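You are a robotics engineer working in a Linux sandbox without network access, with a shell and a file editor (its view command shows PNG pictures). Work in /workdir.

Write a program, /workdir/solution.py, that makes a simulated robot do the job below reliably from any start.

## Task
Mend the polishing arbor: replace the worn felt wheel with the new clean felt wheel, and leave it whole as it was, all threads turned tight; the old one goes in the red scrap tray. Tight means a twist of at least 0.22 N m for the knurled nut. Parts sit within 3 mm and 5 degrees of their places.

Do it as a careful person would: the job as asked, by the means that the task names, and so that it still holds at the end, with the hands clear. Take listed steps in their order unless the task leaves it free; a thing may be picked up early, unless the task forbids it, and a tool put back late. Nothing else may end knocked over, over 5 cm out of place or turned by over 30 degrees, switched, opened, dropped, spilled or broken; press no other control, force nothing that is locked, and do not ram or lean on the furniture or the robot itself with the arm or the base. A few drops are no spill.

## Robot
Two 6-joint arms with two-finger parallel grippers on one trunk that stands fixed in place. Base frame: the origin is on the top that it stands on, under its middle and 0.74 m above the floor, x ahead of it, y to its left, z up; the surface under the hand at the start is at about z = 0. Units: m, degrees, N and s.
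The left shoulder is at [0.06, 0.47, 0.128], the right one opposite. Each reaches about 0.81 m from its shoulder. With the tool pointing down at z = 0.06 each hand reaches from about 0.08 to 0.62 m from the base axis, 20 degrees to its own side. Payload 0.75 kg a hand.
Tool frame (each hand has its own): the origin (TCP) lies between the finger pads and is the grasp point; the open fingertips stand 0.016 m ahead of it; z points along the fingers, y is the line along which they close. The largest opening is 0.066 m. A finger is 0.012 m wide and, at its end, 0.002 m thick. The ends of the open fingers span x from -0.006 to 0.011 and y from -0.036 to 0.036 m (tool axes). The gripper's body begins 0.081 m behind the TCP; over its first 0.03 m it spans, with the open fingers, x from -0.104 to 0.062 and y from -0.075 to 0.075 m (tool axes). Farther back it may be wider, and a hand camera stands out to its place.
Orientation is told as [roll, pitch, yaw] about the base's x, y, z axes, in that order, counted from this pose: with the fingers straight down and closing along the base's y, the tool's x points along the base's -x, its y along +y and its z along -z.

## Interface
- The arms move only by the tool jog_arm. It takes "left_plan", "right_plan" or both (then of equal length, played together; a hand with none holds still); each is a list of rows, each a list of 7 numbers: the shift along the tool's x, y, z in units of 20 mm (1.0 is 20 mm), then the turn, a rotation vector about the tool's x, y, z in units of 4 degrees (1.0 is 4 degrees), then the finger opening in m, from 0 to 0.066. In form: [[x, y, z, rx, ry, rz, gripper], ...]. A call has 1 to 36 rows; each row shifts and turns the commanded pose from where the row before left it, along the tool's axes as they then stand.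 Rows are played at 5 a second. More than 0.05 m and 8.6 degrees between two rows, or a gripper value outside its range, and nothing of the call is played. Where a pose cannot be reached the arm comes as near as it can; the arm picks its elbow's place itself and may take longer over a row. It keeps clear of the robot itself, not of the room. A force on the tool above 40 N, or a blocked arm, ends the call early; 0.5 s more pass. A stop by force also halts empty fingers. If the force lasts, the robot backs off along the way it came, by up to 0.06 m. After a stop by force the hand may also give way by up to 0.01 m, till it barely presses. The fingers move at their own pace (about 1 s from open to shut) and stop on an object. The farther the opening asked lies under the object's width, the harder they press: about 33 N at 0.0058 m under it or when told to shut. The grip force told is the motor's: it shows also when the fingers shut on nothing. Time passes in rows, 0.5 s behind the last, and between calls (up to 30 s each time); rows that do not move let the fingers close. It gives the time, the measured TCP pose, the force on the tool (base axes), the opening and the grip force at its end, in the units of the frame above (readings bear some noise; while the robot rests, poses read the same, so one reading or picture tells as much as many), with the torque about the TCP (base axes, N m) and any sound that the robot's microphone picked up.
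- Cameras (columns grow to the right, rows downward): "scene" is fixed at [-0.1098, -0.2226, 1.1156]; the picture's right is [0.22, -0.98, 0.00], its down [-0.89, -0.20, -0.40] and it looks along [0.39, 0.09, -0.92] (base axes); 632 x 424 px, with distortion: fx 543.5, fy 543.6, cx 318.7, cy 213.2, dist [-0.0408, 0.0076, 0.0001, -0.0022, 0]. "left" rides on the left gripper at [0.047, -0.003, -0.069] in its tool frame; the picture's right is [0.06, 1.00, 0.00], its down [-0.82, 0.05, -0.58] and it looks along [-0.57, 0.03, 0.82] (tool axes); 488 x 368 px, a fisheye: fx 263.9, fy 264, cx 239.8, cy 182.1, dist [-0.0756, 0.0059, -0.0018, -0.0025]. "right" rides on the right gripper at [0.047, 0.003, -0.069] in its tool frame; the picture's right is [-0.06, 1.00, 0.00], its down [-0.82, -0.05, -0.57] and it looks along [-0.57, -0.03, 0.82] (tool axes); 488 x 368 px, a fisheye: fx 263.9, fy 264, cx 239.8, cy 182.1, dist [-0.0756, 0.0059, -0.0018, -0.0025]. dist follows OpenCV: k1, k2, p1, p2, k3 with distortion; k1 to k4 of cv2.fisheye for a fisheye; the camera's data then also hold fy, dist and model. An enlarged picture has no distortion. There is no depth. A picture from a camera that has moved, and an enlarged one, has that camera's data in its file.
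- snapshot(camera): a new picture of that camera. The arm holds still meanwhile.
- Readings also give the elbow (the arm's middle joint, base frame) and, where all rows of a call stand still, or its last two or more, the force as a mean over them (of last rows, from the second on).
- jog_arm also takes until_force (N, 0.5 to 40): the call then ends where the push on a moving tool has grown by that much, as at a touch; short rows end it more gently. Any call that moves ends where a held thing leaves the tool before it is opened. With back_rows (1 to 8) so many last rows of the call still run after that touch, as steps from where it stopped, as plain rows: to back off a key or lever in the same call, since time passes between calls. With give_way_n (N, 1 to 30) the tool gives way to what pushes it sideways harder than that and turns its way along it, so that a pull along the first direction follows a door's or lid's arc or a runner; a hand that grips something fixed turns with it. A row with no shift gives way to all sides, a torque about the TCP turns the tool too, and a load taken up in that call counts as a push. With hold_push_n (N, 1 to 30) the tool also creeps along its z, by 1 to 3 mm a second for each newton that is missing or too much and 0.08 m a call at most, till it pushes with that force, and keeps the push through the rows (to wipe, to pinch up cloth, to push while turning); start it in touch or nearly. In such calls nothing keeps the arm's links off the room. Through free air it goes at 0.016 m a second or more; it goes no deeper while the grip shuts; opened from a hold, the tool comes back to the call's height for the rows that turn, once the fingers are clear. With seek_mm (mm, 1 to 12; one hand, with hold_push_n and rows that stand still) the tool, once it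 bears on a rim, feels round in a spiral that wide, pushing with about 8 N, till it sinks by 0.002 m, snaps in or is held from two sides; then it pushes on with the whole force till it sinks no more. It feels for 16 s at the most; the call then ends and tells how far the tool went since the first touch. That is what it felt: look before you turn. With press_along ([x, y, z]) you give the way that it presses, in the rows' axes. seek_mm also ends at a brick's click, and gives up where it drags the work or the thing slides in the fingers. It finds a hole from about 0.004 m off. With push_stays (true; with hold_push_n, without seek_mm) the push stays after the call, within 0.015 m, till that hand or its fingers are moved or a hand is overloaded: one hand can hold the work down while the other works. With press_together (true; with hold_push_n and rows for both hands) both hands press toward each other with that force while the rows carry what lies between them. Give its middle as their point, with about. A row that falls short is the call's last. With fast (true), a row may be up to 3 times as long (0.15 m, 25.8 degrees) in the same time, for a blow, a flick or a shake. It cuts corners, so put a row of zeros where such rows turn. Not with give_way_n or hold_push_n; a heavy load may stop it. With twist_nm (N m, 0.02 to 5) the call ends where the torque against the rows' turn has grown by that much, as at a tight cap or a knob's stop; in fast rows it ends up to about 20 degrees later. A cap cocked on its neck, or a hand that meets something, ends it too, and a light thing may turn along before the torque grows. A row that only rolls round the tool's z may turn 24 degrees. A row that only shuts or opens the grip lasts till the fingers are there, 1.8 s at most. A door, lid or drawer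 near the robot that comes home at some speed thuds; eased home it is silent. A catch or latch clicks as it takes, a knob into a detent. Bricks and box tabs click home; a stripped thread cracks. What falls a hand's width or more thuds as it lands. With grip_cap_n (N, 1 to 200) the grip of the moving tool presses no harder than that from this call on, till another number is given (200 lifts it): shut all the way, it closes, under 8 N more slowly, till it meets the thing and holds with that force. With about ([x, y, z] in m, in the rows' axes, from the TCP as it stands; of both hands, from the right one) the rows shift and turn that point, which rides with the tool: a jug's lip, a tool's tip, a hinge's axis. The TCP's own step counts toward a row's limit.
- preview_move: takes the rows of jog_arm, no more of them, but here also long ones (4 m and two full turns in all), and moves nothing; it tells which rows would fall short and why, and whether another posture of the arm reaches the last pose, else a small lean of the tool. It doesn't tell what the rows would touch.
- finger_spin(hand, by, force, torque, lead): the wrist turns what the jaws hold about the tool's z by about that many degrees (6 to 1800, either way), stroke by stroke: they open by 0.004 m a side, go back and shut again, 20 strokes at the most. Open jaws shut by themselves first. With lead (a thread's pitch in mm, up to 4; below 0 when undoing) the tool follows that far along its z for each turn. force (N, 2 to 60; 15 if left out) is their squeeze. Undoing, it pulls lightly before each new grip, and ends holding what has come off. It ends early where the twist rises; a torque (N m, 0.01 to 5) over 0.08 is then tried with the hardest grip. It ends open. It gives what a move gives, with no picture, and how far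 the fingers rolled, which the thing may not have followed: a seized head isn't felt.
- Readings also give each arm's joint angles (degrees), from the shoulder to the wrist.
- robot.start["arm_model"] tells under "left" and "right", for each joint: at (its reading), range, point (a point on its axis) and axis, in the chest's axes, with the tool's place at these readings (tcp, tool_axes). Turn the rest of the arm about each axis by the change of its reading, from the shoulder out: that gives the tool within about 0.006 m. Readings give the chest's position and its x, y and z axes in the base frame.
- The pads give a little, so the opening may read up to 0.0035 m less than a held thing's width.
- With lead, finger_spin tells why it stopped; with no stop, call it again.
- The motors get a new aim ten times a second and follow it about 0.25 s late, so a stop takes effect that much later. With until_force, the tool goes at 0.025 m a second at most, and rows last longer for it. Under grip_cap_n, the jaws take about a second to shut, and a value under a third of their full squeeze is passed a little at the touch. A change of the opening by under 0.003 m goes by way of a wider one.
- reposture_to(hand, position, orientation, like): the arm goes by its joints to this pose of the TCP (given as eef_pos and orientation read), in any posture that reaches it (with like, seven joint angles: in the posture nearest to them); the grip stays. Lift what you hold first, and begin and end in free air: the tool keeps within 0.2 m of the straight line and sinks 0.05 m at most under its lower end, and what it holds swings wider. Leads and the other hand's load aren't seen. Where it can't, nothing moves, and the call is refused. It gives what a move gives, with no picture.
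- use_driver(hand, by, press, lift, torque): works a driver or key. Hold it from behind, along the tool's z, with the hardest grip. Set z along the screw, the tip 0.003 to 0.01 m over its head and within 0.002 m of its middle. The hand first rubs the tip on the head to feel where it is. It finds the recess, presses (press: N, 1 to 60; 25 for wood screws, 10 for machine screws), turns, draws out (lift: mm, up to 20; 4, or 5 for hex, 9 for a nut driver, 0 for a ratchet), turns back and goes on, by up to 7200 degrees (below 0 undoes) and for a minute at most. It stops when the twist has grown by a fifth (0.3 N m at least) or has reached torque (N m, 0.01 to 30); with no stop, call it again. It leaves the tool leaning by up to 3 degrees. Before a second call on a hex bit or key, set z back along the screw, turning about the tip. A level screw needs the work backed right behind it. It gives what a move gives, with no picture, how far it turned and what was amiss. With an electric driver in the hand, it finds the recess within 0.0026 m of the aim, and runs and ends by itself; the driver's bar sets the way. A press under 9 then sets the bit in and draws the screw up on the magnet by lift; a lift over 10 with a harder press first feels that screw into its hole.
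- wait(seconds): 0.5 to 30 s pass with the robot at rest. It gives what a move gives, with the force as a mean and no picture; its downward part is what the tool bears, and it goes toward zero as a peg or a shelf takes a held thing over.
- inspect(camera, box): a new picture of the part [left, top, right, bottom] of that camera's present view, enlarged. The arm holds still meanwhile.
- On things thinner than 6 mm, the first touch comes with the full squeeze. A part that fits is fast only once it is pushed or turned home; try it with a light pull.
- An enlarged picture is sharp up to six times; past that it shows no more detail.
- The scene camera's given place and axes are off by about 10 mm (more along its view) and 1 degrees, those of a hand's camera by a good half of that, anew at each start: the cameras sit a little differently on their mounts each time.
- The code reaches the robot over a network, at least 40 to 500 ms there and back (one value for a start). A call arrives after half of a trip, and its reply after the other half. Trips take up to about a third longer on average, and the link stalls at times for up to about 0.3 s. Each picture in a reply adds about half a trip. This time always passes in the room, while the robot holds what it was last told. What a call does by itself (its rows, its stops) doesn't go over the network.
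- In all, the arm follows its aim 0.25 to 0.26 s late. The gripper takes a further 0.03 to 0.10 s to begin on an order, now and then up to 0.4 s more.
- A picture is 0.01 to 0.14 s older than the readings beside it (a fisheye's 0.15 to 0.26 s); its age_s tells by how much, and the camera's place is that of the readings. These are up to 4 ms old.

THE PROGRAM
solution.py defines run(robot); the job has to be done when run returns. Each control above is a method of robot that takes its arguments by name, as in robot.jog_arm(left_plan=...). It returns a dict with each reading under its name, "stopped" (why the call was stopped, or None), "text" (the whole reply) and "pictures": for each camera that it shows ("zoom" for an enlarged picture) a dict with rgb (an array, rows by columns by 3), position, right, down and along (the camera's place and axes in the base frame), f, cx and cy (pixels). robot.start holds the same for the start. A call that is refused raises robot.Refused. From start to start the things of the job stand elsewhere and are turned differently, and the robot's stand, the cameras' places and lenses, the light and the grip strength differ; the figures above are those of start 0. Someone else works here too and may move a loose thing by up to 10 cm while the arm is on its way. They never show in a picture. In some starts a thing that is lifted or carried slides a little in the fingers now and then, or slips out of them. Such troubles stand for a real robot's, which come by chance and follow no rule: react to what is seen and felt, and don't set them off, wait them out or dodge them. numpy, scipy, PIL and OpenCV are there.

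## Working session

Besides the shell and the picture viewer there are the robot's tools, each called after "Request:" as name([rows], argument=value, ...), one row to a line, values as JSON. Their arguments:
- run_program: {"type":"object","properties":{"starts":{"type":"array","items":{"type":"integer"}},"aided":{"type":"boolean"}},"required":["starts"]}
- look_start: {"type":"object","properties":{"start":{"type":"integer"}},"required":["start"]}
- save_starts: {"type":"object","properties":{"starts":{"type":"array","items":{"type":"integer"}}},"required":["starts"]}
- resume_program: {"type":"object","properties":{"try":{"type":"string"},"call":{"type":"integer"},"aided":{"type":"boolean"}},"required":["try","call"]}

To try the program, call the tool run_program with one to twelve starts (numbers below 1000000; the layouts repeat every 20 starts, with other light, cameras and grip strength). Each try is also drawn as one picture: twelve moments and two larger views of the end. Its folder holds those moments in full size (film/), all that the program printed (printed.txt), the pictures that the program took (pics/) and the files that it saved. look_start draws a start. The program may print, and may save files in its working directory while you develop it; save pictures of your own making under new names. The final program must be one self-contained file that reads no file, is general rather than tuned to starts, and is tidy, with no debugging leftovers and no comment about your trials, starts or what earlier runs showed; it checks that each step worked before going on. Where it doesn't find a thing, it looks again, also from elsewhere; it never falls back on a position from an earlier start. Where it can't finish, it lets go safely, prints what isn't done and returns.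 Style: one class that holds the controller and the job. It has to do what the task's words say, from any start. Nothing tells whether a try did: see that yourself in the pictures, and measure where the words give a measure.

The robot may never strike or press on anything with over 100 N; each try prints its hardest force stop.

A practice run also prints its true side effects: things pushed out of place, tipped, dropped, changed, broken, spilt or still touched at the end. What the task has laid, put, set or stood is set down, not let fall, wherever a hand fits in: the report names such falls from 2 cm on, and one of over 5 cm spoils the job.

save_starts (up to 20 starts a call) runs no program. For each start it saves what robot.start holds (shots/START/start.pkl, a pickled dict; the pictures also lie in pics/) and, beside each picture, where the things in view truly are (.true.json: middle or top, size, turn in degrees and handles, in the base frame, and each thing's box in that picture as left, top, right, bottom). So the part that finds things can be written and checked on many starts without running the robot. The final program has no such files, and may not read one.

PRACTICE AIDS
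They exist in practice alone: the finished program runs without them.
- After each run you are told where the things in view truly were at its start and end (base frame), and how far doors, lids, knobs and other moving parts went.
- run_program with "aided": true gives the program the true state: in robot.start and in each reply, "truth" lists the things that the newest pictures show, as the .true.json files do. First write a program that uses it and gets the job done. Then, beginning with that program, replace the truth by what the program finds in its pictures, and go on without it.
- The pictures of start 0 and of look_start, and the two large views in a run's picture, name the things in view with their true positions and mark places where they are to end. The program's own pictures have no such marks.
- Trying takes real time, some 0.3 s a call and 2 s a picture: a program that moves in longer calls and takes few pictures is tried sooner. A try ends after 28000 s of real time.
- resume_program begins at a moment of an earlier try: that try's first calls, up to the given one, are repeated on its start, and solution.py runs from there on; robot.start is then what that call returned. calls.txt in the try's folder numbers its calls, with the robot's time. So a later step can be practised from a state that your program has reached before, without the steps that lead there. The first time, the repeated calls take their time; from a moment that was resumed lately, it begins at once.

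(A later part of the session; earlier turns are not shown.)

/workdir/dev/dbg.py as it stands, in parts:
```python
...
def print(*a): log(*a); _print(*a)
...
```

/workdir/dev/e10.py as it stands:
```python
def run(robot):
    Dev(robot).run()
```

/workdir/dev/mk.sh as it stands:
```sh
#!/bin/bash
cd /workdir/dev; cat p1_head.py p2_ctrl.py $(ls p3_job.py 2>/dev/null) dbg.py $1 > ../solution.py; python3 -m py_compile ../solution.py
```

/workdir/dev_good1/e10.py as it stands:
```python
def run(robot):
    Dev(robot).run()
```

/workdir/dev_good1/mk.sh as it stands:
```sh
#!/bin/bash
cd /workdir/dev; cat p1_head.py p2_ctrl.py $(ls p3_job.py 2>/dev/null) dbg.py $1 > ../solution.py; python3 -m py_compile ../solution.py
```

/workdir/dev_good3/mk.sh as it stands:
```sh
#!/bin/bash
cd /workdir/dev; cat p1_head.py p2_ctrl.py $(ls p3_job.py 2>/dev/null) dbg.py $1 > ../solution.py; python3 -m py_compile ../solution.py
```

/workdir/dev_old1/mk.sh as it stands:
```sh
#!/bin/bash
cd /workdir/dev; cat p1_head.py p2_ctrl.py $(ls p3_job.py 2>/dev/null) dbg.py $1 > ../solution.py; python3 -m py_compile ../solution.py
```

Request:
resume_program(try="073_start517", call=150)

```text
start 517: the program ran to its end; ended at 238 s after 0 calls; force stops 0; side effects: felt nut is still touched; picture: runs/077_start517/film.png
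truly, at the start (base frame, m): clean felt wheel middle [0.174, 0.263, 0.022], turned 39.0 degrees; knurled nut middle [0.255, 0.02, 0.126], turned -90.0 degrees; worn felt wheel middle [0.255, 0.02, 0.095], turned -90.0 degrees; felt scrap top [0.26, -0.21, 0.004], turned -93.0 degrees; red scrap tray middle [0.26, -0.21, 0.015], turned -93.0 degrees; leaflet middle [0.558, -0.056, 0.133], turned -100.0 degrees
truly, at the end (base frame, m): clean felt wheel middle [0.174, 0.263, 0.022], turned 39.0 degrees; knurled nut middle [0.026, 0.046, 0.184], turned -43.0 degrees; worn felt wheel middle [0.255, 0.02, 0.095], turned -91.0 degrees; felt scrap top [0.26, -0.21, 0.004], turned -93.0 degrees; red scrap tray middle [0.26, -0.21, 0.015], turned -93.0 degrees
['time: 237.9', 'left_eef_pos: [0.0276, 0.0606, 0.1935]', 'left_orientation: [3.7, 4.6, -56.7]', 'left_contact_force: [1.9, -7.5, -0.3]', 'left_wrist_torque: [0.18, 0.17, 0.12]', 'left_finger_gap: 0.0167', 'left_grip_force: 32.7', "left hand out of reach, approached as far as the arm can: row 1 (row 1: the arm would meet the robot's body; short by 0.004 m and 0.0 degrees)", "left joints allow a turn about the tool's z of: [0.0, -130.0]"]
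```

```bash
cd /workdir; sed -n 110,420p runs/073_start517/calls.txt | awk '{printf "%s:%s%s ", $1,$2,substr($4,1,1)} END {print ""}'
```

```text
110:183.2i 111:184.4j 112:185.4j 113:187.2j 114:189.2j 115:190.1j 116:192.8j 117:194.6j 118:195.9w 119:196.1i 120:199.7j 121:200.7j 122:202.0w 123:202.2i 124:203.7j 125:205.0w 126:205.2i 127:207.1j 128:209.3j 129:210.6w 130:210.9i 131:212.2j 132:213.2j 133:214.1j 134:215.1j 135:216.7j 136:220.3j 137:221.6j 138:222.9j 139:225.1j 140:226.3j 141:229.7j 142:231.7j 143:233.0w 144:233.3i 145:233.7i 146:235.4j 147:236.4j 148:237.4j 149:238.4j 150:239.5j 151:240.5j 152:241.5j 153:242.5j 154:245.5j 155:247.3j 156:248.5w 157:248.8i 158:251.4j 159:255.4j 160:259.9j 161:261.2w 162:261.5i 163:262.9j 164:264.2w 165:264.5i 166:265.0i 167:266.6j 168:267.8j 169:269.1w 170:269.4i 171:270.8j 172:272.0w 173:272.3i 174:273.7j 175:275.0w 176:275.3i 177:276.6j 178:277.7j 179:278.7j 180:279.6j 181:280.6j 182:281.6j 183:282.6j 184:283.6j 185:285.3j 186:288.5j 187:289.8w 188:290.1i 189:293.3j 190:295.1j 191:296.5w 192:296.8i 193:297.2i 194:298.6j 195:299.6j 196:300.6j 197:301.6j 198:302.6j 199:303.5j 200:304.5j 201:305.4j 202:307.0j 203:308.8j 204:310.1w 205:310.3i 206:312.3j 207:315.1j 208:319.5j 209:320.8w 210:321.1i 211:322.3j 212:323.5w 213:323.8i 214:325.4j 215:326.4j 216:329.6j 217:331.4j 218:332.6w 219:332.9i 220:334.3j 221:335.5w 222:335.8i 223:337.3j 224:338.6w 225:338.8i 226:340.0j 227:341.0j 228:342.0j 229:343.0j 230:344.0j 231:345.8j 232:349.0j 233:350.3w 234:350.6i 235:352.6j 236:355.8j 237:357.2w 238:357.5i 239:358.7j 240:359.7j 241:360.7j 242:361.7j 243:362.7j 244:363.8j 245:364.8j 246:365.7j 247:366.7j 248:367.7j 249:368.7j 250:369.7j 251:370.7j 252:371.7j 253:372.7j 254:373.6j 255:374.6j 256:375.6j 257:376.6j 258:377.6j 259:378.6j 260:379.6j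 261:380.5j 262:381.5j 263:382.5j 264:383.4j 265:384.4j 266:385.4j 267:386.4j 268:387.4j 269:388.4j 270:389.6w 271:389.9i 272:391.2j 273:392.9j 274:394.7j 275:396.0w 276:396.3i 277:398.0j 278:399.1j 279:402.5j 280:404.5j 281:405.7w 282:405.9i 283:407.5j 284:408.8w 285:409.0i 286:410.6j 287:411.8w 288:412.1i 289:413.4j 290:414.4j 291:415.3j 292:416.4j 293:417.3j 294:418.3j 295:419.3j 296:420.3j 297:422.1j 298:425.1j 299:427.0j 300:430.4j 301:431.4j 302:432.6w 303:432.9i 304:435.4j 305:436.3j 306:437.6w 307:437.8i 308:438.4i 309:439.7j 310:440.7j 311:441.7j 312:442.7j 313:443.6j 314:444.6j 315:445.6j 316:446.6j 317:447.6j 318:448.6j 319:449.6j 320:450.6j 321:458.5j 322:459.5j 323:460.5j 324:461.5j 325:463.4j 326:467.0j 327:468.3w 328:468.5i 329:469.8j 330:470.8j 331:472.4j 332:481.2j 333:483.6j 334:487.0j 335:488.3w 336:488.5i 337:489.9j 338:491.5j 339:499.9j 340:501.9j 341:505.5j 342:506.7w 343:507.0i 344:508.3j 345:509.2j 346:510.2j 347:512.0j 348:520.0j 349:522.4j 350:526.0j 351:527.2w 352:527.5i 353:528.8j 354:529.8j 355:530.8j 356:531.8j 357:533.4j 358:541.5j 359:543.5j 360:547.2j 361:548.5w 362:548.8i 363:550.0j 364:551.2j 365:552.1j 366:553.1j 367:554.3j 368:555.3j 369:557.1j 370:565.8j 371:567.8j 372:571.4j 373:572.7w 374:572.9i 375:574.2j 376:575.8j 377:584.1j 378:586.5j 379:590.1j 380:591.4w 381:591.6i 382:592.9j 383:593.9j 384:594.9j 385:595.9j 386:596.9j 387:597.9j 388:598.9j 389:600.6j 390:603.1j 391:604.3w 392:604.6i 393:605.9j 394:606.8j 395:607.8j 396:608.8j 397:609.7j 398:610.7j 399:611.7j 400:612.6j 401:613.6j 402:614.6j 403:615.7j 404:616.7j 405:617.7j 406:618.6j 407:619.6j 408:620.5j 409:621.7j 410:622.6j 411:623.6j 412:625.6j 413:627.4j 414:628.6w 415:628.9i 416:630.4j 417:634.8j 
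```

Request:
resume_program(try="073_start517", call=290)

```text
start 517: the program ran to its end; ended at 410 s after 0 calls; force stops 0; side effects: none; picture: runs/078_start517/film.png
truly, at the start (base frame, m): clean felt wheel middle [0.174, 0.263, 0.022], turned 39.0 degrees; knurled nut middle [0.255, 0.02, 0.126], turned -90.0 degrees; worn felt wheel middle [0.255, 0.02, 0.095], turned -90.0 degrees; felt scrap top [0.26, -0.21, 0.004], turned -93.0 degrees; red scrap tray middle [0.26, -0.21, 0.015], turned -93.0 degrees; leaflet middle [0.558, -0.056, 0.133], turned -100.0 degrees
truly, at the end (base frame, m): clean felt wheel middle [0.174, 0.264, 0.022], turned 40.0 degrees; knurled nut middle [0.435, 0.682, 0.016], turned -61.0 degrees; worn felt wheel middle [0.259, -0.207, 0.026], turned -104.0 degrees; felt scrap top [0.26, -0.21, 0.004], turned -93.0 degrees; red scrap tray middle [0.26, -0.21, 0.015], turned -93.0 degrees
['time: 409.6', 'left_eef_pos: [-0.0996, 0.0923, 0.3086]', 'left_orientation: [3.6, 1.1, -55.3]', 'left_contact_force: [7.1, 12.2, -9.3]', 'left_wrist_torque: [-0.3, 0.47, 0.19]', 'left_finger_gap: 0.0658', 'left_grip_force: 0.1', "left joints allow a turn about the tool's z of: [0.0, -30.0]"]
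```

```bash
cd /workdir; rm -rf runs/074_* runs/075_* runs/076_* runs/077_* runs/078_*; dev/mk.sh e10.py; df -h . | tail -1
```

```text
/dev/vda        252G   15G   67G  19% /
```

Request:
run_program(starts=[31004,31005,31006,31007,31008,31009,31010,31011,31012,31013,31014,31015])

```text
start 31004: the program ran to its end; ended at 536 s after 387 calls; force stops 0; side effects: none; picture: runs/079_start31004/film.png
truly, at the start (base frame, m): clean felt wheel middle [0.318, 0.204, 0.022], turned -82.0 degrees; knurled nut middle [0.305, 0.02, 0.126], turned -90.0 degrees; worn felt wheel middle [0.305, 0.02, 0.095], turned -90.0 degrees; felt scrap top [0.31, -0.21, 0.004], turned -93.0 degrees; red scrap tray middle [0.31, -0.21, 0.015], turned -93.0 degrees; leaflet middle [0.567, 0.08, 0.133], turned -91.0 degrees
truly, at the end (base frame, m): clean felt wheel middle [0.305, 0.02, 0.095], turned -91.0 degrees; knurled nut middle [0.305, 0.02, 0.126], turned -117.0 degrees; worn felt wheel middle [0.313, -0.204, 0.026], turned -105.0 degrees; felt scrap top [0.312, -0.208, 0.004], turned -93.0 degrees; red scrap tray middle [0.312, -0.208, 0.015], turned -93.0 degrees; leaflet middle [0.567, 0.08, 0.133], turned -91.0 degrees
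Setback: the nut slipped out of the fingers.
The nut is turned home with a twist of 0.53 N m.
Done: the clean wheel is on, its nut is tight, and the worn wheel is in the tray.

start 31005: the program ran to its end; ended at 490 s after 372 calls; force stops 0; side effects: none; picture: runs/079_start31005/film.png
truly, at the start (base frame, m): clean felt wheel middle [0.23, 0.154, 0.022], turned -129.0 degrees; knurled nut middle [0.205, -0.03, 0.126], turned -90.0 degrees; worn felt wheel middle [0.205, -0.03, 0.095], turned -90.0 degrees; felt scrap top [0.21, -0.26, 0.004], turned -93.0 degrees; red scrap tray middle [0.21, -0.26, 0.015], turned -93.0 degrees; leaflet middle [0.46, 0.096, 0.133], turned -80.0 degrees
truly, at the end (base frame, m): clean felt wheel middle [0.205, -0.03, 0.095], turned -90.0 degrees; knurled nut middle [0.205, -0.03, 0.126], turned 137.0 degrees; worn felt wheel middle [0.21, -0.257, 0.026], turned -106.0 degrees; felt scrap top [0.211, -0.259, 0.004], turned -93.0 degrees; red scrap tray middle [0.211, -0.259, 0.015], turned -93.0 degrees; leaflet middle [0.46, 0.096, 0.133], turned -80.0 degrees
The nut is turned home with a twist of 0.52 N m.
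Done: the clean wheel is on, its nut is tight, and the worn wheel is in the tray.

start 31006: the program ran to its end; ended at 540 s after 352 calls; force stops 0; side effects: none; picture: runs/079_start31006/film.png
truly, at the start (base frame, m): clean felt wheel middle [0.35, 0.181, 0.022], turned 0.0 degrees; knurled nut middle [0.255, -0.03, 0.126], turned -90.0 degrees; worn felt wheel middle [0.255, -0.03, 0.095], turned -90.0 degrees; felt scrap top [0.26, -0.26, 0.004], turned -93.0 degrees; red scrap tray middle [0.26, -0.26, 0.015], turned -93.0 degrees; leaflet middle [0.542, 0.009, 0.133], turned -98.0 degrees
truly, at the end (base frame, m): clean felt wheel middle [0.255, -0.03, 0.095], turned -90.0 degrees; knurled nut middle [0.255, -0.03, 0.126], turned 147.0 degrees; worn felt wheel middle [0.261, -0.259, 0.026], turned -110.0 degrees; felt scrap top [0.26, -0.26, 0.004], turned -93.0 degrees; red scrap tray middle [0.26, -0.26, 0.015], turned -93.0 degrees
The nut is turned home with a twist of 0.55 N m.
Done: the clean wheel is on, its nut is tight, and the worn wheel is in the tray.

start 31007: the program ran to its end; ended at 631 s after 415 calls; force stops 0; side effects: none; picture: runs/079_start31007/film.png
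truly, at the start (base frame, m): clean felt wheel middle [0.156, 0.314, 0.022], turned 44.0 degrees; knurled nut middle [0.255, 0.07, 0.126], turned -90.0 degrees; worn felt wheel middle [0.255, 0.07, 0.095], turned -90.0 degrees; felt scrap top [0.26, -0.16, 0.004], turned -93.0 degrees; leaflet middle [0.441, 0.186, 0.133], turned -94.0 degrees; red scrap tray middle [0.26, -0.16, 0.015], turned -93.0 degrees
truly, at the end (base frame, m): clean felt wheel middle [0.255, 0.07, 0.095], turned 90.0 degrees; knurled nut middle [0.255, 0.07, 0.126], turned -110.0 degrees; worn felt wheel middle [0.26, -0.158, 0.026], turned -103.0 degrees; felt scrap top [0.261, -0.159, 0.004], turned -93.0 degrees; leaflet middle [0.441, 0.186, 0.133], turned -94.0 degrees; red scrap tray middle [0.261, -0.159, 0.015], turned -93.0 degrees
The nut is turned home with a twist of 0.41 N m.
Done: the clean wheel is on, its nut is tight, and the worn wheel is in the tray.

start 31008: the program ran to its end; ended at 669 s after 380 calls; force stops 0; side effects: none; picture: runs/079_start31008/film.png
truly, at the start (base frame, m): clean felt wheel middle [0.356, 0.221, 0.022], turned -49.0 degrees; knurled nut middle [0.305, 0.02, 0.126], turned -90.0 degrees; worn felt wheel middle [0.305, 0.02, 0.095], turned -90.0 degrees; felt scrap top [0.31, -0.21, 0.004], turned -93.0 degrees; red scrap tray middle [0.31, -0.21, 0.015], turned -93.0 degrees; leaflet middle [0.599, 0.102, 0.133], turned -90.0 degrees
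truly, at the end (base frame, m): clean felt wheel middle [0.305, 0.02, 0.095], turned -90.0 degrees; knurled nut middle [0.305, 0.02, 0.126], turned 133.0 degrees; worn felt wheel middle [0.315, -0.207, 0.026], turned -108.0 degrees; felt scrap top [0.311, -0.208, 0.004], turned -93.0 degrees; red scrap tray middle [0.311, -0.208, 0.015], turned -93.0 degrees; leaflet middle [0.599, 0.102, 0.133], turned -90.0 degrees
Setback: the clean wheel has to be taken another way.
The nut is turned home with a twist of 0.61 N m.
Done: the clean wheel is on, its nut is tight, and the worn wheel is in the tray.

start 31009: the program ran to its end; ended at 572 s after 430 calls; force stops 0; side effects: none; picture: runs/079_start31009/film.png
truly, at the start (base frame, m): clean felt wheel middle [0.338, 0.172, 0.022], turned -17.0 degrees; knurled nut middle [0.305, 0.02, 0.126], turned -90.0 degrees; worn felt wheel middle [0.305, 0.02, 0.095], turned -90.0 degrees; felt scrap top [0.31, -0.21, 0.004], turned -93.0 degrees; red scrap tray middle [0.31, -0.21, 0.015], turned -93.0 degrees; leaflet middle [0.559, 0.044, 0.133], turned -87.0 degrees
truly, at the end (base frame, m): clean felt wheel middle [0.305, 0.02, 0.095], turned -92.0 degrees; knurled nut middle [0.305, 0.02, 0.126], turned 139.0 degrees; worn felt wheel middle [0.312, -0.207, 0.026], turned -106.0 degrees; felt scrap top [0.311, -0.209, 0.004], turned -93.0 degrees; red scrap tray middle [0.311, -0.209, 0.015], turned -93.0 degrees
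Setback: the nut does not sit square in the fingers.
Setback: the nut slipped out of the fingers.
Setback: the nut slipped out of the fingers.
Setback: the nut does not sit square in the fingers.
The nut is turned home with a twist of 0.49 N m.
Done: the clean wheel is on, its nut is tight, and the worn wheel is in the tray.

start 31010: the program ran to its end; ended at 598 s after 366 calls; force stops 0; side effects: none; picture: runs/079_start31010/film.png
truly, at the start (base frame, m): clean felt wheel middle [0.282, 0.21, 0.022], turned 117.0 degrees; knurled nut middle [0.255, -0.03, 0.126], turned -90.0 degrees; worn felt wheel middle [0.255, -0.03, 0.095], turned -90.0 degrees; felt scrap top [0.26, -0.26, 0.004], turned -93.0 degrees; red scrap tray middle [0.26, -0.26, 0.015], turned -93.0 degrees; leaflet middle [0.555, 0.012, 0.133], turned -84.0 degrees
truly, at the end (base frame, m): clean felt wheel middle [0.255, -0.03, 0.095], turned 88.0 degrees; knurled nut middle [0.255, -0.03, 0.126], turned 149.0 degrees; worn felt wheel middle [0.261, -0.258, 0.026], turned -110.0 degrees; felt scrap top [0.26, -0.26, 0.004], turned -93.0 degrees; red scrap tray middle [0.26, -0.26, 0.015], turned -93.0 degrees
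The nut is turned home with a twist of 0.58 N m.
Done: the clean wheel is on, its nut is tight, and the worn wheel is in the tray.

start 31011: the program ran to its end; ended at 585 s after 354 calls; force stops 0; side effects: none; picture: runs/079_start31011/film.png
truly, at the start (base frame, m): clean felt wheel middle [0.185, 0.279, 0.022], turned 171.0 degrees; knurled nut middle [0.205, 0.07, 0.126], turned -90.0 degrees; worn felt wheel middle [0.205, 0.07, 0.095], turned -90.0 degrees; felt scrap top [0.21, -0.16, 0.004], turned -93.0 degrees; leaflet middle [0.487, 0.118, 0.133], turned -93.0 degrees
truly, at the end (base frame, m): clean felt wheel middle [0.205, 0.07, 0.095], turned 90.0 degrees; knurled nut middle [0.205, 0.07, 0.126], turned 135.0 degrees; worn felt wheel middle [0.211, -0.158, 0.026], turned -101.0 degrees; felt scrap top [0.211, -0.157, 0.004], turned -93.0 degrees; red scrap tray middle [0.211, -0.157, 0.015], turned -93.0 degrees; leaflet middle [0.487, 0.118, 0.133], turned -93.0 degrees
The nut is turned home with a twist of 0.61 N m.
Done: the clean wheel is on, its nut is tight, and the worn wheel is in the tray.

start 31012: the program ran to its end; ended at 618 s after 414 calls; force stops 0; side effects: none; picture: runs/079_start31012/film.png
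truly, at the start (base frame, m): clean felt wheel middle [0.337, 0.184, 0.022], turned -48.0 degrees; knurled nut middle [0.305, 0.02, 0.126], turned -90.0 degrees; worn felt wheel middle [0.305, 0.02, 0.095], turned -90.0 degrees; felt scrap top [0.31, -0.21, 0.004], turned -93.0 degrees; red scrap tray middle [0.31, -0.21, 0.015], turned -93.0 degrees; leaflet middle [0.592, 0.074, 0.133], turned -88.0 degrees
truly, at the end (base frame, m): clean felt wheel middle [0.305, 0.02, 0.095], turned -90.0 degrees; knurled nut middle [0.305, 0.02, 0.126], turned 140.0 degrees; worn felt wheel middle [0.311, -0.208, 0.026], turned -106.0 degrees; felt scrap top [0.311, -0.209, 0.004], turned -93.0 degrees; red scrap tray middle [0.311, -0.209, 0.015], turned -93.0 degrees
Setback: the nut slipped out of the fingers.
Setback: the nut does not sit square in the fingers.
The nut is turned home with a twist of 0.56 N m.
Done: the clean wheel is on, its nut is tight, and the worn wheel is in the tray.

start 31013: the program ran to its end; ended at 461 s after 337 calls; force stops 0; side effects: none; picture: runs/079_start31013/film.png
truly, at the start (base frame, m): clean felt wheel middle [0.309, 0.22, 0.022], turned -146.0 degrees; knurled nut middle [0.305, 0.07, 0.126], turned -90.0 degrees; worn felt wheel middle [0.305, 0.07, 0.095], turned -90.0 degrees; felt scrap top [0.31, -0.16, 0.004], turned -93.0 degrees; red scrap tray middle [0.31, -0.16, 0.015], turned -93.0 degrees; leaflet middle [0.554, 0.171, 0.133], turned -82.0 degrees
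truly, at the end (base frame, m): clean felt wheel middle [0.305, 0.07, 0.095], turned 89.0 degrees; knurled nut middle [0.305, 0.07, 0.126], turned 131.0 degrees; worn felt wheel middle [0.311, -0.156, 0.026], turned -104.0 degrees; felt scrap top [0.311, -0.158, 0.004], turned -93.0 degrees; red scrap tray middle [0.311, -0.158, 0.015], turned -93.0 degrees; leaflet middle [0.554, 0.171, 0.133], turned -82.0 degrees
The nut is turned home with a twist of 0.57 N m.
Done: the clean wheel is on, its nut is tight, and the worn wheel is in the tray.

start 31014: the program ran to its end; ended at 478 s after 360 calls; force stops 0; side effects: none; picture: runs/079_start31014/film.png
truly, at the start (base frame, m): clean felt wheel middle [0.345, 0.169, 0.022], turned -164.0 degrees; knurled nut middle [0.305, 0.02, 0.126], turned -90.0 degrees; worn felt wheel middle [0.305, 0.02, 0.095], turned -90.0 degrees; felt scrap top [0.31, -0.21, 0.004], turned -93.0 degrees; red scrap tray middle [0.31, -0.21, 0.015], turned -93.0 degrees; leaflet middle [0.591, 0.0, 0.133], turned -94.0 degrees
truly, at the end (base frame, m): clean felt wheel middle [0.305, 0.02, 0.095], turned -90.0 degrees; knurled nut middle [0.305, 0.02, 0.126], turned 133.0 degrees; worn felt wheel middle [0.311, -0.206, 0.026], turned -106.0 degrees; felt scrap top [0.31, -0.209, 0.004], turned -93.0 degrees; red scrap tray middle [0.31, -0.209, 0.015], turned -93.0 degrees
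The nut is turned home with a twist of 0.47 N m.
Done: the clean wheel is on, its nut is tight, and the worn wheel is in the tray.

start 31015: the program ran to its end; ended at 488 s after 348 calls; force stops 0; side effects: none; picture: runs/079_start31015/film.png
truly, at the start (base frame, m): clean felt wheel middle [0.106, 0.135, 0.022], turned -170.0 degrees; knurled nut middle [0.205, -0.03, 0.126], turned -90.0 degrees; worn felt wheel middle [0.205, -0.03, 0.095], turned -90.0 degrees; felt scrap top [0.21, -0.26, 0.004], turned -93.0 degrees; red scrap tray middle [0.21, -0.26, 0.015], turned -93.0 degrees; leaflet middle [0.481, 0.013, 0.133], turned -99.0 degrees
truly, at the end (base frame, m): clean felt wheel middle [0.205, -0.03, 0.095], turned -91.0 degrees; knurled nut middle [0.205, -0.03, 0.126], turned 152.0 degrees; worn felt wheel middle [0.212, -0.26, 0.026], turned -110.0 degrees; felt scrap top [0.21, -0.26, 0.004], turned -93.0 degrees; red scrap tray middle [0.21, -0.26, 0.015], turned -93.0 degrees
The nut is turned home with a twist of 0.64 N m.
Done: the clean wheel is on, its nut is tight, and the worn wheel is in the tray.
```

```bash
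cd /workdir; for s in 31004 31007 31008 31015; do echo == $s; grep "^TWIST" runs/079_start$s/log.txt | awk '{printf "%s@%s ", $2,$4} END {print ""}'; done; grep -n "twist_nm" runs/079_start31007/log.txt | cut -c1-250; grep "NOTE nut" runs/079_start31007/log.txt | tail -8
```

```text
== 31004
0.07@-143 0.06@-143 0.06@-143 0.04@-144 0.05@-143 0.03@-143 -0.11@107 0.17@107 0.29@107 0.34@105 0.33@104 0.37@103 0.39@101 0.25@99 0.23@97 0.13@95 0.08@93 0.23@93 0.34@92 0.33@90 0.43@89 0.45@88 0.45@87 0.47@85 0.44@84 0.46@82 0.46@81 0.58@80 
== 31007
0.06@-147 0.06@-147 0.09@-147 0.07@-147 0.06@-147 0.05@-147 -0.06@-120 0.13@-120 0.29@-121 0.29@-122 0.34@-123 0.34@-125 0.38@-126 0.38@-127 0.39@-129 0.42@-130 0.44@-132 0.46@-133 0.48@-135 0.46@-136 0.46@-137 0.47@-139 0.45@-141 0.36@-143 0.31@-144 0.25@-146 0.15@-148 0.13@-150 0.17@-151 0.21@-152 
== 31008
0.01@-148 0.04@-149 0.06@-149 0.05@-148 0.07@-149 0.09@-149 -0.12@97 0.15@97 0.32@96 0.33@95 0.38@94 0.41@92 0.38@91 0.44@89 0.44@88 0.45@87 0.46@85 0.44@84 0.47@82 0.66@82 
== 31015
0.05@-141 0.07@-143 0.09@-142 0.05@-142 0.06@-142 0.05@-142 0.01@102 0.15@102 0.41@102 0.42@101 0.44@99 0.45@98 0.44@96 0.39@95 0.52@94 0.70@94 
547:#293 399s jog_ar l 36 {'twist_nm': 0.15} [252.1  65.6 145.2] [-1.6, 1.6, 149.0] F [-1.1, -0.8, 11.6] M 0.06 g 0.041 32.6 
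573:#311 439s jog_ar l 36 {'twist_nm': 0.15} [255.7  70.4 143.7] [-2.2, 0.7, 149.3] F [-4.9, 8.2, 9.8] M 0.09 g 0.0409 32.5 
593:#328 467s jog_ar l 36 {'twist_nm': 0.15} [258.2  69.  145.8] [-2.6, 0.7, 149.0] F [-2.2, 3.1, -0.1] M 0.07 g 0.0405 31.0 
613:#337 486s jog_ar l 36 {'twist_nm': 0.15} [256.7  69.8 141.6] [-2.6, 0.7, 149.5] F [2.0, -2.8, 0.6] M 0.06 g 0.041 32.4 
633:#344 505s jog_ar l 36 {'twist_nm': 0.15} [257.4  69.4 143.1] [-2.5, 0.7, 149.2] F [4.9, -8.5, 0.3] M 0.1 g 0.0413 33.0 
653:#354 525s jog_ar l 36 {'twist_nm': 0.15} [257.4  69.2 140.5] [-2.4, 0.9, 149.4] F [-1.4, 1.4, 2.6] M 0.07 g 0.0402 32.4 
673:#363 547s jog_ar l 36 {'twist_nm': 0.15} [256.6  69.9 139.2] [-2.4, 0.5, 149.0] F [1.2, -2.1, -0.9] M 0.07 g 0.0414 33.3 
693:#373 569s jog_ar l 36 {'twist_nm': 0.15} [257.2  69.6 137.1] [-2.3, 0.7, 149.3] F [0.0, 1.7, -0.5] M 0.05 g 0.04 32.5 
713:#381 589s jog_ar l 36 {'twist_nm': 0.15} [256.5  69.  136.6] [-1.8, 1.8, 176.3] F [-0.8, 4.0, -0.7] M -0.27 g 0.041 32.7 stopped in row 34 (left hand): the torque grew by the amount asked; the commanded pose is now the measured one
NOTE nut [257.9  70.4 120.8] tilt 0.1 yaw 3.9 stack 
NOTE nut [257.9  70.4 119.4] tilt 0.1 yaw 3.9 stack 
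NOTE nut [258.   70.4 119.3] tilt 0.1 yaw 4.7 stack 
NOTE nut [258.   70.4 117.9] tilt 0.1 yaw 4.7 stack 
NOTE nut [257.9  70.6 117.8] tilt 0.1 yaw 4.8 stack 
NOTE nut [257.9  70.6 117.8] tilt 0.1 yaw 4.8 stack 
NOTE nut [257.4  69.3 117. ] tilt 0.4 yaw 5.6 stack 
NOTE nut [257.8  69.7 116.6] tilt 0.6 yaw 5.6 stack 
```

```bash
cd /workdir; sed -n 379,415p runs/079_start31007/calls.txt | awk '{printf "%s:%s%s ", $1,$2,substr($4,1,1)} END {print ""}'; cat > solution.py <<'EOF'
def run(robot):
    out = []
    def show(r):
        out.append("%.1f:%.2f(%.1f)" % (r["left_orientation"][2], r["left_wrist_torque"][2], r["left_finger_gap"] * 1e3))
    show(robot.start)
    for k in range(40):
        show(robot.jog_arm(left_plan=[[0, 0, 0, 0, 0, -1.5 / 4, 0]]))
    print(" ".join(out))
EOF
```

```text
379:578.3j 380:580.1j 381:589.3j 382:590.5w 383:590.8i 384:592.2j 385:593.1j 386:594.1j 387:595.0j 388:596.0j 389:596.9j 390:597.9j 391:598.8j 392:600.0j 393:600.9j 394:601.9j 395:602.9j 396:603.8j 397:604.8j 398:605.7j 399:606.7j 400:607.6j 401:608.6j 402:609.6j 403:610.5j 404:611.5j 405:612.5j 406:613.4j 407:614.4j 408:615.3j 409:617.1j 410:618.9j 411:620.1w 412:620.3i 413:622.0j 414:630.0j 415:631.2j 
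```

Request:
resume_program(try="079_start31007", call=407)

```text
start 31007: the program ran to its end; ended at 653 s after 40 calls; force stops 0; side effects: felt nut is still touched; picture: runs/080_start31007/film.png
truly, at the start (base frame, m): clean felt wheel middle [0.156, 0.314, 0.022], turned 44.0 degrees; knurled nut middle [0.255, 0.07, 0.126], turned -90.0 degrees; worn felt wheel middle [0.255, 0.07, 0.095], turned -90.0 degrees; felt scrap top [0.26, -0.16, 0.004], turned -93.0 degrees; leaflet middle [0.441, 0.186, 0.133], turned -94.0 degrees; red scrap tray middle [0.26, -0.16, 0.015], turned -93.0 degrees
truly, at the end (base frame, m): clean felt wheel middle [0.255, 0.07, 0.095], turned 90.0 degrees; knurled nut middle [0.255, 0.07, 0.126], turned -51.0 degrees; worn felt wheel middle [0.26, -0.158, 0.026], turned -103.0 degrees; felt scrap top [0.261, -0.159, 0.004], turned -93.0 degrees; leaflet middle [0.441, 0.186, 0.133], turned -94.0 degrees; red scrap tray middle [0.261, -0.159, 0.015], turned -93.0 degrees
144.0:0.25(40.0) 143.9:0.12(40.1) 144.0:-0.15(40.1) 144.0:-0.38(40.1) 145.2:-0.42(40.1) 146.7:-0.45(40.1) 148.4:-0.44(40.1) 149.7:-0.47(40.1) 151.3:-0.39(40.1) 153.0:-0.38(40.1) 154.9:-0.41(40.1) 156.6:-0.31(40.1) 158.4:-0.30(40.1) 159.8:-0.30(40.1) 161.3:-0.26(40.1) 162.9:-0.23(40.1) 164.7:-0.20(40.1) 166.2:-0.21(40.1) 167.9:-0.19(40.1) 169.8:-0.08(40.1) 171.2:-0.05(40.1) 172.9:-0.05(40.1) 174.7:-0.05(40.1) 176.2:-0.04(40.1) 177.5:-0.01(40.1) 179.0:-0.06(40.1) -179.4:-0.08(40.1) -178.1:-0.10(40.1) -176.5:-0.04(40.1) -174.7:-0.03(40.1) -173.7:-0.02(40.1) -172.0:-0.08(40.1) -170.4:-0.05(40.1) -169.1:-0.06(40.1) -167.5:-0.04(40.1) -165.9:-0.04(40.1) -164.2:-0.06(40.1) -163.1:-0.06(40.1) -161.5:-0.06(40.1) -159.9:-0.04(40.1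) -158.1:-0.04(40.1)
```

```bash
cd /workdir; rm -rf runs/080_*; for d in runs/079_*; do rm -rf $d/pics $d/v*.pkl $d/v*.png $d/fits.pkl; done; dev/mk.sh e10.py
```

```text
(no output)
```

Request:
run_program(starts=[31016,31017,31018,31019,31020,31021,31022,31023,884204,884205,884206,884207])

```text
start 31016: the program ran to its end; ended at 511 s after 386 calls; force stops 0; side effects: none; picture: runs/081_start31016/film.png
truly, at the start (base frame, m): clean felt wheel middle [0.396, 0.079, 0.022], turned 167.0 degrees; knurled nut middle [0.305, -0.03, 0.126], turned -90.0 degrees; worn felt wheel middle [0.305, -0.03, 0.095], turned -90.0 degrees; felt scrap top [0.31, -0.26, 0.004], turned -93.0 degrees; red scrap tray middle [0.31, -0.26, 0.015], turned -93.0 degrees; leaflet middle [0.595, -0.131, 0.133], turned -93.0 degrees
truly, at the end (base frame, m): clean felt wheel middle [0.305, -0.03, 0.095], turned -91.0 degrees; knurled nut middle [0.305, -0.03, 0.126], turned 119.0 degrees; worn felt wheel middle [0.311, -0.259, 0.026], turned -111.0 degrees; felt scrap top [0.31, -0.26, 0.004], turned -93.0 degrees; red scrap tray middle [0.31, -0.26, 0.015], turned -93.0 degrees; leaflet middle [0.595, -0.131, 0.133], turned -93.0 degrees
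The nut is turned home with a twist of 0.63 N m.
Done: the clean wheel is on, its nut is tight, and the worn wheel is in the tray.

start 31017: the program ran to its end; ended at 490 s after 369 calls; force stops 0; side effects: none; picture: runs/081_start31017/film.png
truly, at the start (base frame, m): clean felt wheel middle [0.174, 0.263, 0.022], turned 39.0 degrees; knurled nut middle [0.255, 0.02, 0.126], turned -90.0 degrees; worn felt wheel middle [0.255, 0.02, 0.095], turned -90.0 degrees; felt scrap top [0.26, -0.21, 0.004], turned -93.0 degrees; red scrap tray middle [0.26, -0.21, 0.015], turned -93.0 degrees; leaflet middle [0.558, -0.056, 0.133], turned -100.0 degrees
truly, at the end (base frame, m): clean felt wheel middle [0.255, 0.02, 0.095], turned 89.0 degrees; knurled nut middle [0.255, 0.02, 0.126], turned 139.0 degrees; worn felt wheel middle [0.26, -0.204, 0.026], turned -103.0 degrees; felt scrap top [0.261, -0.209, 0.004], turned -93.0 degrees; red scrap tray middle [0.261, -0.209, 0.015], turned -93.0 degrees
Setback: the nut slipped out of the fingers.
Setback: the clean wheel slipped out of the fingers.
The nut is turned home with a twist of 0.52 N m.
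Done: the clean wheel is on, its nut is tight, and the worn wheel is in the tray.

start 31018: the program ran to its end; ended at 621 s after 360 calls; force stops 0; side effects: none; picture: runs/081_start31018/film.png
truly, at the start (base frame, m): clean felt wheel middle [0.188, 0.249, 0.022], turned 4.0 degrees; knurled nut middle [0.255, 0.02, 0.126], turned -90.0 degrees; worn felt wheel middle [0.255, 0.02, 0.095], turned -90.0 degrees; felt scrap top [0.26, -0.21, 0.004], turned -93.0 degrees; red scrap tray middle [0.26, -0.21, 0.015], turned -93.0 degrees; leaflet middle [0.539, 0.118, 0.133], turned -83.0 degrees
truly, at the end (base frame, m): clean felt wheel middle [0.255, 0.02, 0.095], turned -89.0 degrees; knurled nut middle [0.255, 0.02, 0.126], turned 126.0 degrees; worn felt wheel middle [0.261, -0.209, 0.026], turned -107.0 degrees; felt scrap top [0.261, -0.209, 0.004], turned -93.0 degrees; red scrap tray middle [0.261, -0.209, 0.015], turned -93.0 degrees; leaflet middle [0.539, 0.118, 0.133], turned -83.0 degrees
Setback: the nut has come off the stud.
The nut is turned home with a twist of 0.54 N m.
Done: the clean wheel is on, its nut is tight, and the worn wheel is in the tray.

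start 31019: the program ran to its end; ended at 507 s after 352 calls; force stops 0; side effects: none; picture: runs/081_start31019/film.png
truly, at the start (base frame, m): clean felt wheel middle [0.161, 0.236, 0.022], turned 43.0 degrees; knurled nut middle [0.205, 0.02, 0.126], turned -90.0 degrees; worn felt wheel middle [0.205, 0.02, 0.095], turned -90.0 degrees; felt scrap top [0.21, -0.21, 0.004], turned -93.0 degrees; leaflet middle [0.458, 0.117, 0.133], turned -78.0 degrees; red scrap tray middle [0.21, -0.21, 0.015], turned -93.0 degrees
truly, at the end (base frame, m): clean felt wheel middle [0.205, 0.02, 0.095], turned 90.0 degrees; knurled nut middle [0.205, 0.02, 0.126], turned 154.0 degrees; worn felt wheel middle [0.211, -0.209, 0.026], turned -102.0 degrees; felt scrap top [0.21, -0.21, 0.004], turned -93.0 degrees; red scrap tray middle [0.21, -0.21, 0.015], turned -93.0 degrees; leaflet middle [0.458, 0.117, 0.133], turned -78.0 degrees
The nut is turned home with a twist of 0.49 N m.
Done: the clean wheel is on, its nut is tight, and the worn wheel is in the tray.

start 31020: the program ran to its end; ended at 594 s after 429 calls; force stops 0; side effects: none; picture: runs/081_start31020/film.png
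truly, at the start (base frame, m): clean felt wheel middle [0.128, 0.16, 0.022], turned -9.0 degrees; knurled nut middle [0.305, 0.12, 0.126], turned -90.0 degrees; worn felt wheel middle [0.305, 0.12, 0.095], turned -90.0 degrees; felt scrap top [0.31, -0.11, 0.004], turned -93.0 degrees; red scrap tray middle [0.31, -0.11, 0.015], turned -93.0 degrees; leaflet middle [0.537, 0.221, 0.133], turned -86.0 degrees
truly, at the end (base frame, m): clean felt wheel middle [0.305, 0.12, 0.095], turned 91.0 degrees; knurled nut middle [0.305, 0.12, 0.126], turned -30.0 degrees; worn felt wheel middle [0.313, -0.113, 0.026], turned -102.0 degrees; felt scrap top [0.311, -0.111, 0.004], turned -93.0 degrees; leaflet middle [0.537, 0.221, 0.133], turned -86.0 degrees; red scrap tray middle [0.311, -0.111, 0.015], turned -93.0 degrees
Setback: the nut does not sit square in the fingers.
Setback: the nut does not sit square in the fingers.
The nut is turned home with a twist of 0.52 N m.
Done: the clean wheel is on, its nut is tight, and the worn wheel is in the tray.

start 31021: the program ran to its end; ended at 493 s after 356 calls; force stops 0; side effects: none; picture: runs/081_start31021/film.png
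truly, at the start (base frame, m): clean felt wheel middle [0.343, 0.282, 0.022], turned 26.0 degrees; knurled nut middle [0.255, 0.07, 0.126], turned -90.0 degrees; worn felt wheel middle [0.255, 0.07, 0.095], turned -90.0 degrees; felt scrap top [0.26, -0.16, 0.004], turned -93.0 degrees; red scrap tray middle [0.26, -0.16, 0.015], turned -93.0 degrees; leaflet middle [0.549, 0.107, 0.133], turned -89.0 degrees
truly, at the end (base frame, m): clean felt wheel middle [0.255, 0.07, 0.095], turned -91.0 degrees; knurled nut middle [0.255, 0.07, 0.126], turned 139.0 degrees; worn felt wheel middle [0.261, -0.158, 0.026], turned -103.0 degrees; felt scrap top [0.261, -0.158, 0.004], turned -93.0 degrees; red scrap tray middle [0.261, -0.158, 0.015], turned -93.0 degrees; leaflet middle [0.549, 0.107, 0.133], turned -89.0 degrees
Setback: the clean wheel has to be taken another way.
The nut is turned home with a twist of 0.54 N m.
Done: the clean wheel is on, its nut is tight, and the worn wheel is in the tray.

start 31022: the program ran to its end; ended at 524 s after 354 calls; force stops 0; side effects: none; picture: runs/081_start31022/film.png
truly, at the start (base frame, m): clean felt wheel middle [0.218, 0.199, 0.022], turned -32.0 degrees; knurled nut middle [0.305, -0.03, 0.126], turned -90.0 degrees; worn felt wheel middle [0.305, -0.03, 0.095], turned -90.0 degrees; felt scrap top [0.31, -0.26, 0.004], turned -93.0 degrees; red scrap tray middle [0.31, -0.26, 0.015], turned -93.0 degrees; leaflet middle [0.578, -0.105, 0.133], turned -83.0 degrees
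truly, at the end (base frame, m): clean felt wheel middle [0.305, -0.03, 0.095], turned -91.0 degrees; knurled nut middle [0.305, -0.03, 0.126], turned 139.0 degrees; worn felt wheel middle [0.311, -0.257, 0.026], turned -110.0 degrees; felt scrap top [0.311, -0.259, 0.004], turned -93.0 degrees; red scrap tray middle [0.311, -0.259, 0.015], turned -93.0 degrees; leaflet middle [0.578, -0.105, 0.133], turned -83.0 degrees
The nut is turned home with a twist of 0.53 N m.
Done: the clean wheel is on, its nut is tight, and the worn wheel is in the tray.

start 31023: the program ran to its end; ended at 478 s after 364 calls; force stops 0; side effects: none; picture: runs/081_start31023/film.png
truly, at the start (base frame, m): clean felt wheel middle [0.392, 0.153, 0.022], turned -141.0 degrees; knurled nut middle [0.305, 0.02, 0.126], turned -90.0 degrees; worn felt wheel middle [0.305, 0.02, 0.095], turned -90.0 degrees; felt scrap top [0.31, -0.21, 0.004], turned -93.0 degrees; red scrap tray middle [0.31, -0.21, 0.015], turned -93.0 degrees; leaflet middle [0.603, -0.027, 0.133], turned -91.0 degrees
truly, at the end (base frame, m): clean felt wheel middle [0.305, 0.02, 0.095], turned -91.0 degrees; knurled nut middle [0.305, 0.02, 0.126], turned 141.0 degrees; worn felt wheel middle [0.311, -0.209, 0.026], turned -108.0 degrees; felt scrap top [0.311, -0.209, 0.004], turned -93.0 degrees; red scrap tray middle [0.311, -0.209, 0.015], turned -93.0 degrees
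The nut is turned home with a twist of 0.60 N m.
Done: the clean wheel is on, its nut is tight, and the worn wheel is in the tray.

start 884204: the program ran to its end; ended at 483 s after 348 calls; force stops 0; side effects: none; picture: runs/081_start884204/film.png
truly, at the start (base frame, m): clean felt wheel middle [0.318, 0.204, 0.022], turned -82.0 degrees; knurled nut middle [0.305, 0.02, 0.126], turned -90.0 degrees; worn felt wheel middle [0.305, 0.02, 0.095], turned -90.0 degrees; felt scrap top [0.31, -0.21, 0.004], turned -93.0 degrees; red scrap tray middle [0.31, -0.21, 0.015], turned -93.0 degrees; leaflet middle [0.567, 0.08, 0.133], turned -91.0 degrees
truly, at the end (base frame, m): clean felt wheel middle [0.305, 0.02, 0.095], turned -90.0 degrees; knurled nut middle [0.305, 0.02, 0.126], turned 129.0 degrees; worn felt wheel middle [0.312, -0.205, 0.026], turned -105.0 degrees; felt scrap top [0.312, -0.208, 0.004], turned -93.0 degrees; red scrap tray middle [0.312, -0.208, 0.015], turned -93.0 degrees; leaflet middle [0.567, 0.08, 0.133], turned -91.0 degrees
The nut is turned home with a twist of 0.52 N m.
Done: the clean wheel is on, its nut is tight, and the worn wheel is in the tray.

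start 884205: the program ran to its end; ended at 616 s after 378 calls; force stops 0; side effects: none; picture: runs/081_start884205/film.png
truly, at the start (base frame, m): clean felt wheel middle [0.23, 0.154, 0.022], turned -129.0 degrees; knurled nut middle [0.205, -0.03, 0.126], turned -90.0 degrees; worn felt wheel middle [0.205, -0.03, 0.095], turned -90.0 degrees; felt scrap top [0.21, -0.26, 0.004], turned -93.0 degrees; leaflet middle [0.46, 0.096, 0.133], turned -80.0 degrees; red scrap tray middle [0.21, -0.26, 0.015], turned -93.0 degrees
truly, at the end (base frame, m): clean felt wheel middle [0.205, -0.03, 0.095], turned -90.0 degrees; knurled nut middle [0.205, -0.03, 0.126], turned 148.0 degrees; worn felt wheel middle [0.211, -0.257, 0.026], turned -106.0 degrees; felt scrap top [0.211, -0.259, 0.004], turned -93.0 degrees; red scrap tray middle [0.211, -0.259, 0.015], turned -93.0 degrees; leaflet middle [0.46, 0.096, 0.133], turned -80.0 degrees
The nut is turned home with a twist of 0.56 N m.
Done: the clean wheel is on, its nut is tight, and the worn wheel is in the tray.

start 884206: the program ran to its end; ended at 527 s after 376 calls; force stops 0; side effects: none; picture: runs/081_start884206/film.png
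truly, at the start (base frame, m): clean felt wheel middle [0.35, 0.181, 0.022], turned 0.0 degrees; knurled nut middle [0.255, -0.03, 0.126], turned -90.0 degrees; worn felt wheel middle [0.255, -0.03, 0.095], turned -90.0 degrees; felt scrap top [0.26, -0.26, 0.004], turned -93.0 degrees; red scrap tray middle [0.26, -0.26, 0.015], turned -93.0 degrees; leaflet middle [0.542, 0.009, 0.133], turned -98.0 degrees
truly, at the end (base frame, m): clean felt wheel middle [0.255, -0.03, 0.095], turned -90.0 degrees; knurled nut middle [0.255, -0.03, 0.126], turned 137.0 degrees; worn felt wheel middle [0.261, -0.261, 0.026], turned -108.0 degrees; felt scrap top [0.26, -0.26, 0.004], turned -93.0 degrees; red scrap tray middle [0.26, -0.26, 0.015], turned -93.0 degrees
The nut is turned home with a twist of 0.41 N m.
Done: the clean wheel is on, its nut is tight, and the worn wheel is in the tray.

start 884207: the program ran to its end; ended at 609 s after 368 calls; force stops 0; side effects: none; picture: runs/081_start884207/film.png
truly, at the start (base frame, m): clean felt wheel middle [0.156, 0.314, 0.022], turned 44.0 degrees; knurled nut middle [0.255, 0.07, 0.126], turned -90.0 degrees; worn felt wheel middle [0.255, 0.07, 0.095], turned -90.0 degrees; felt scrap top [0.26, -0.16, 0.004], turned -93.0 degrees; leaflet middle [0.441, 0.186, 0.133], turned -94.0 degrees; red scrap tray middle [0.26, -0.16, 0.015], turned -93.0 degrees
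truly, at the end (base frame, m): clean felt wheel middle [0.255, 0.07, 0.095], turned 90.0 degrees; knurled nut middle [0.255, 0.07, 0.126], turned 135.0 degrees; worn felt wheel middle [0.262, -0.158, 0.026], turned -102.0 degrees; felt scrap top [0.261, -0.159, 0.004], turned -93.0 degrees; leaflet middle [0.441, 0.186, 0.133], turned -94.0 degrees; red scrap tray middle [0.261, -0.159, 0.015], turned -93.0 degrees
The nut is turned home with a twist of 0.50 N m.
Done: the clean wheel is on, its nut is tight, and the worn wheel is in the tray.
```

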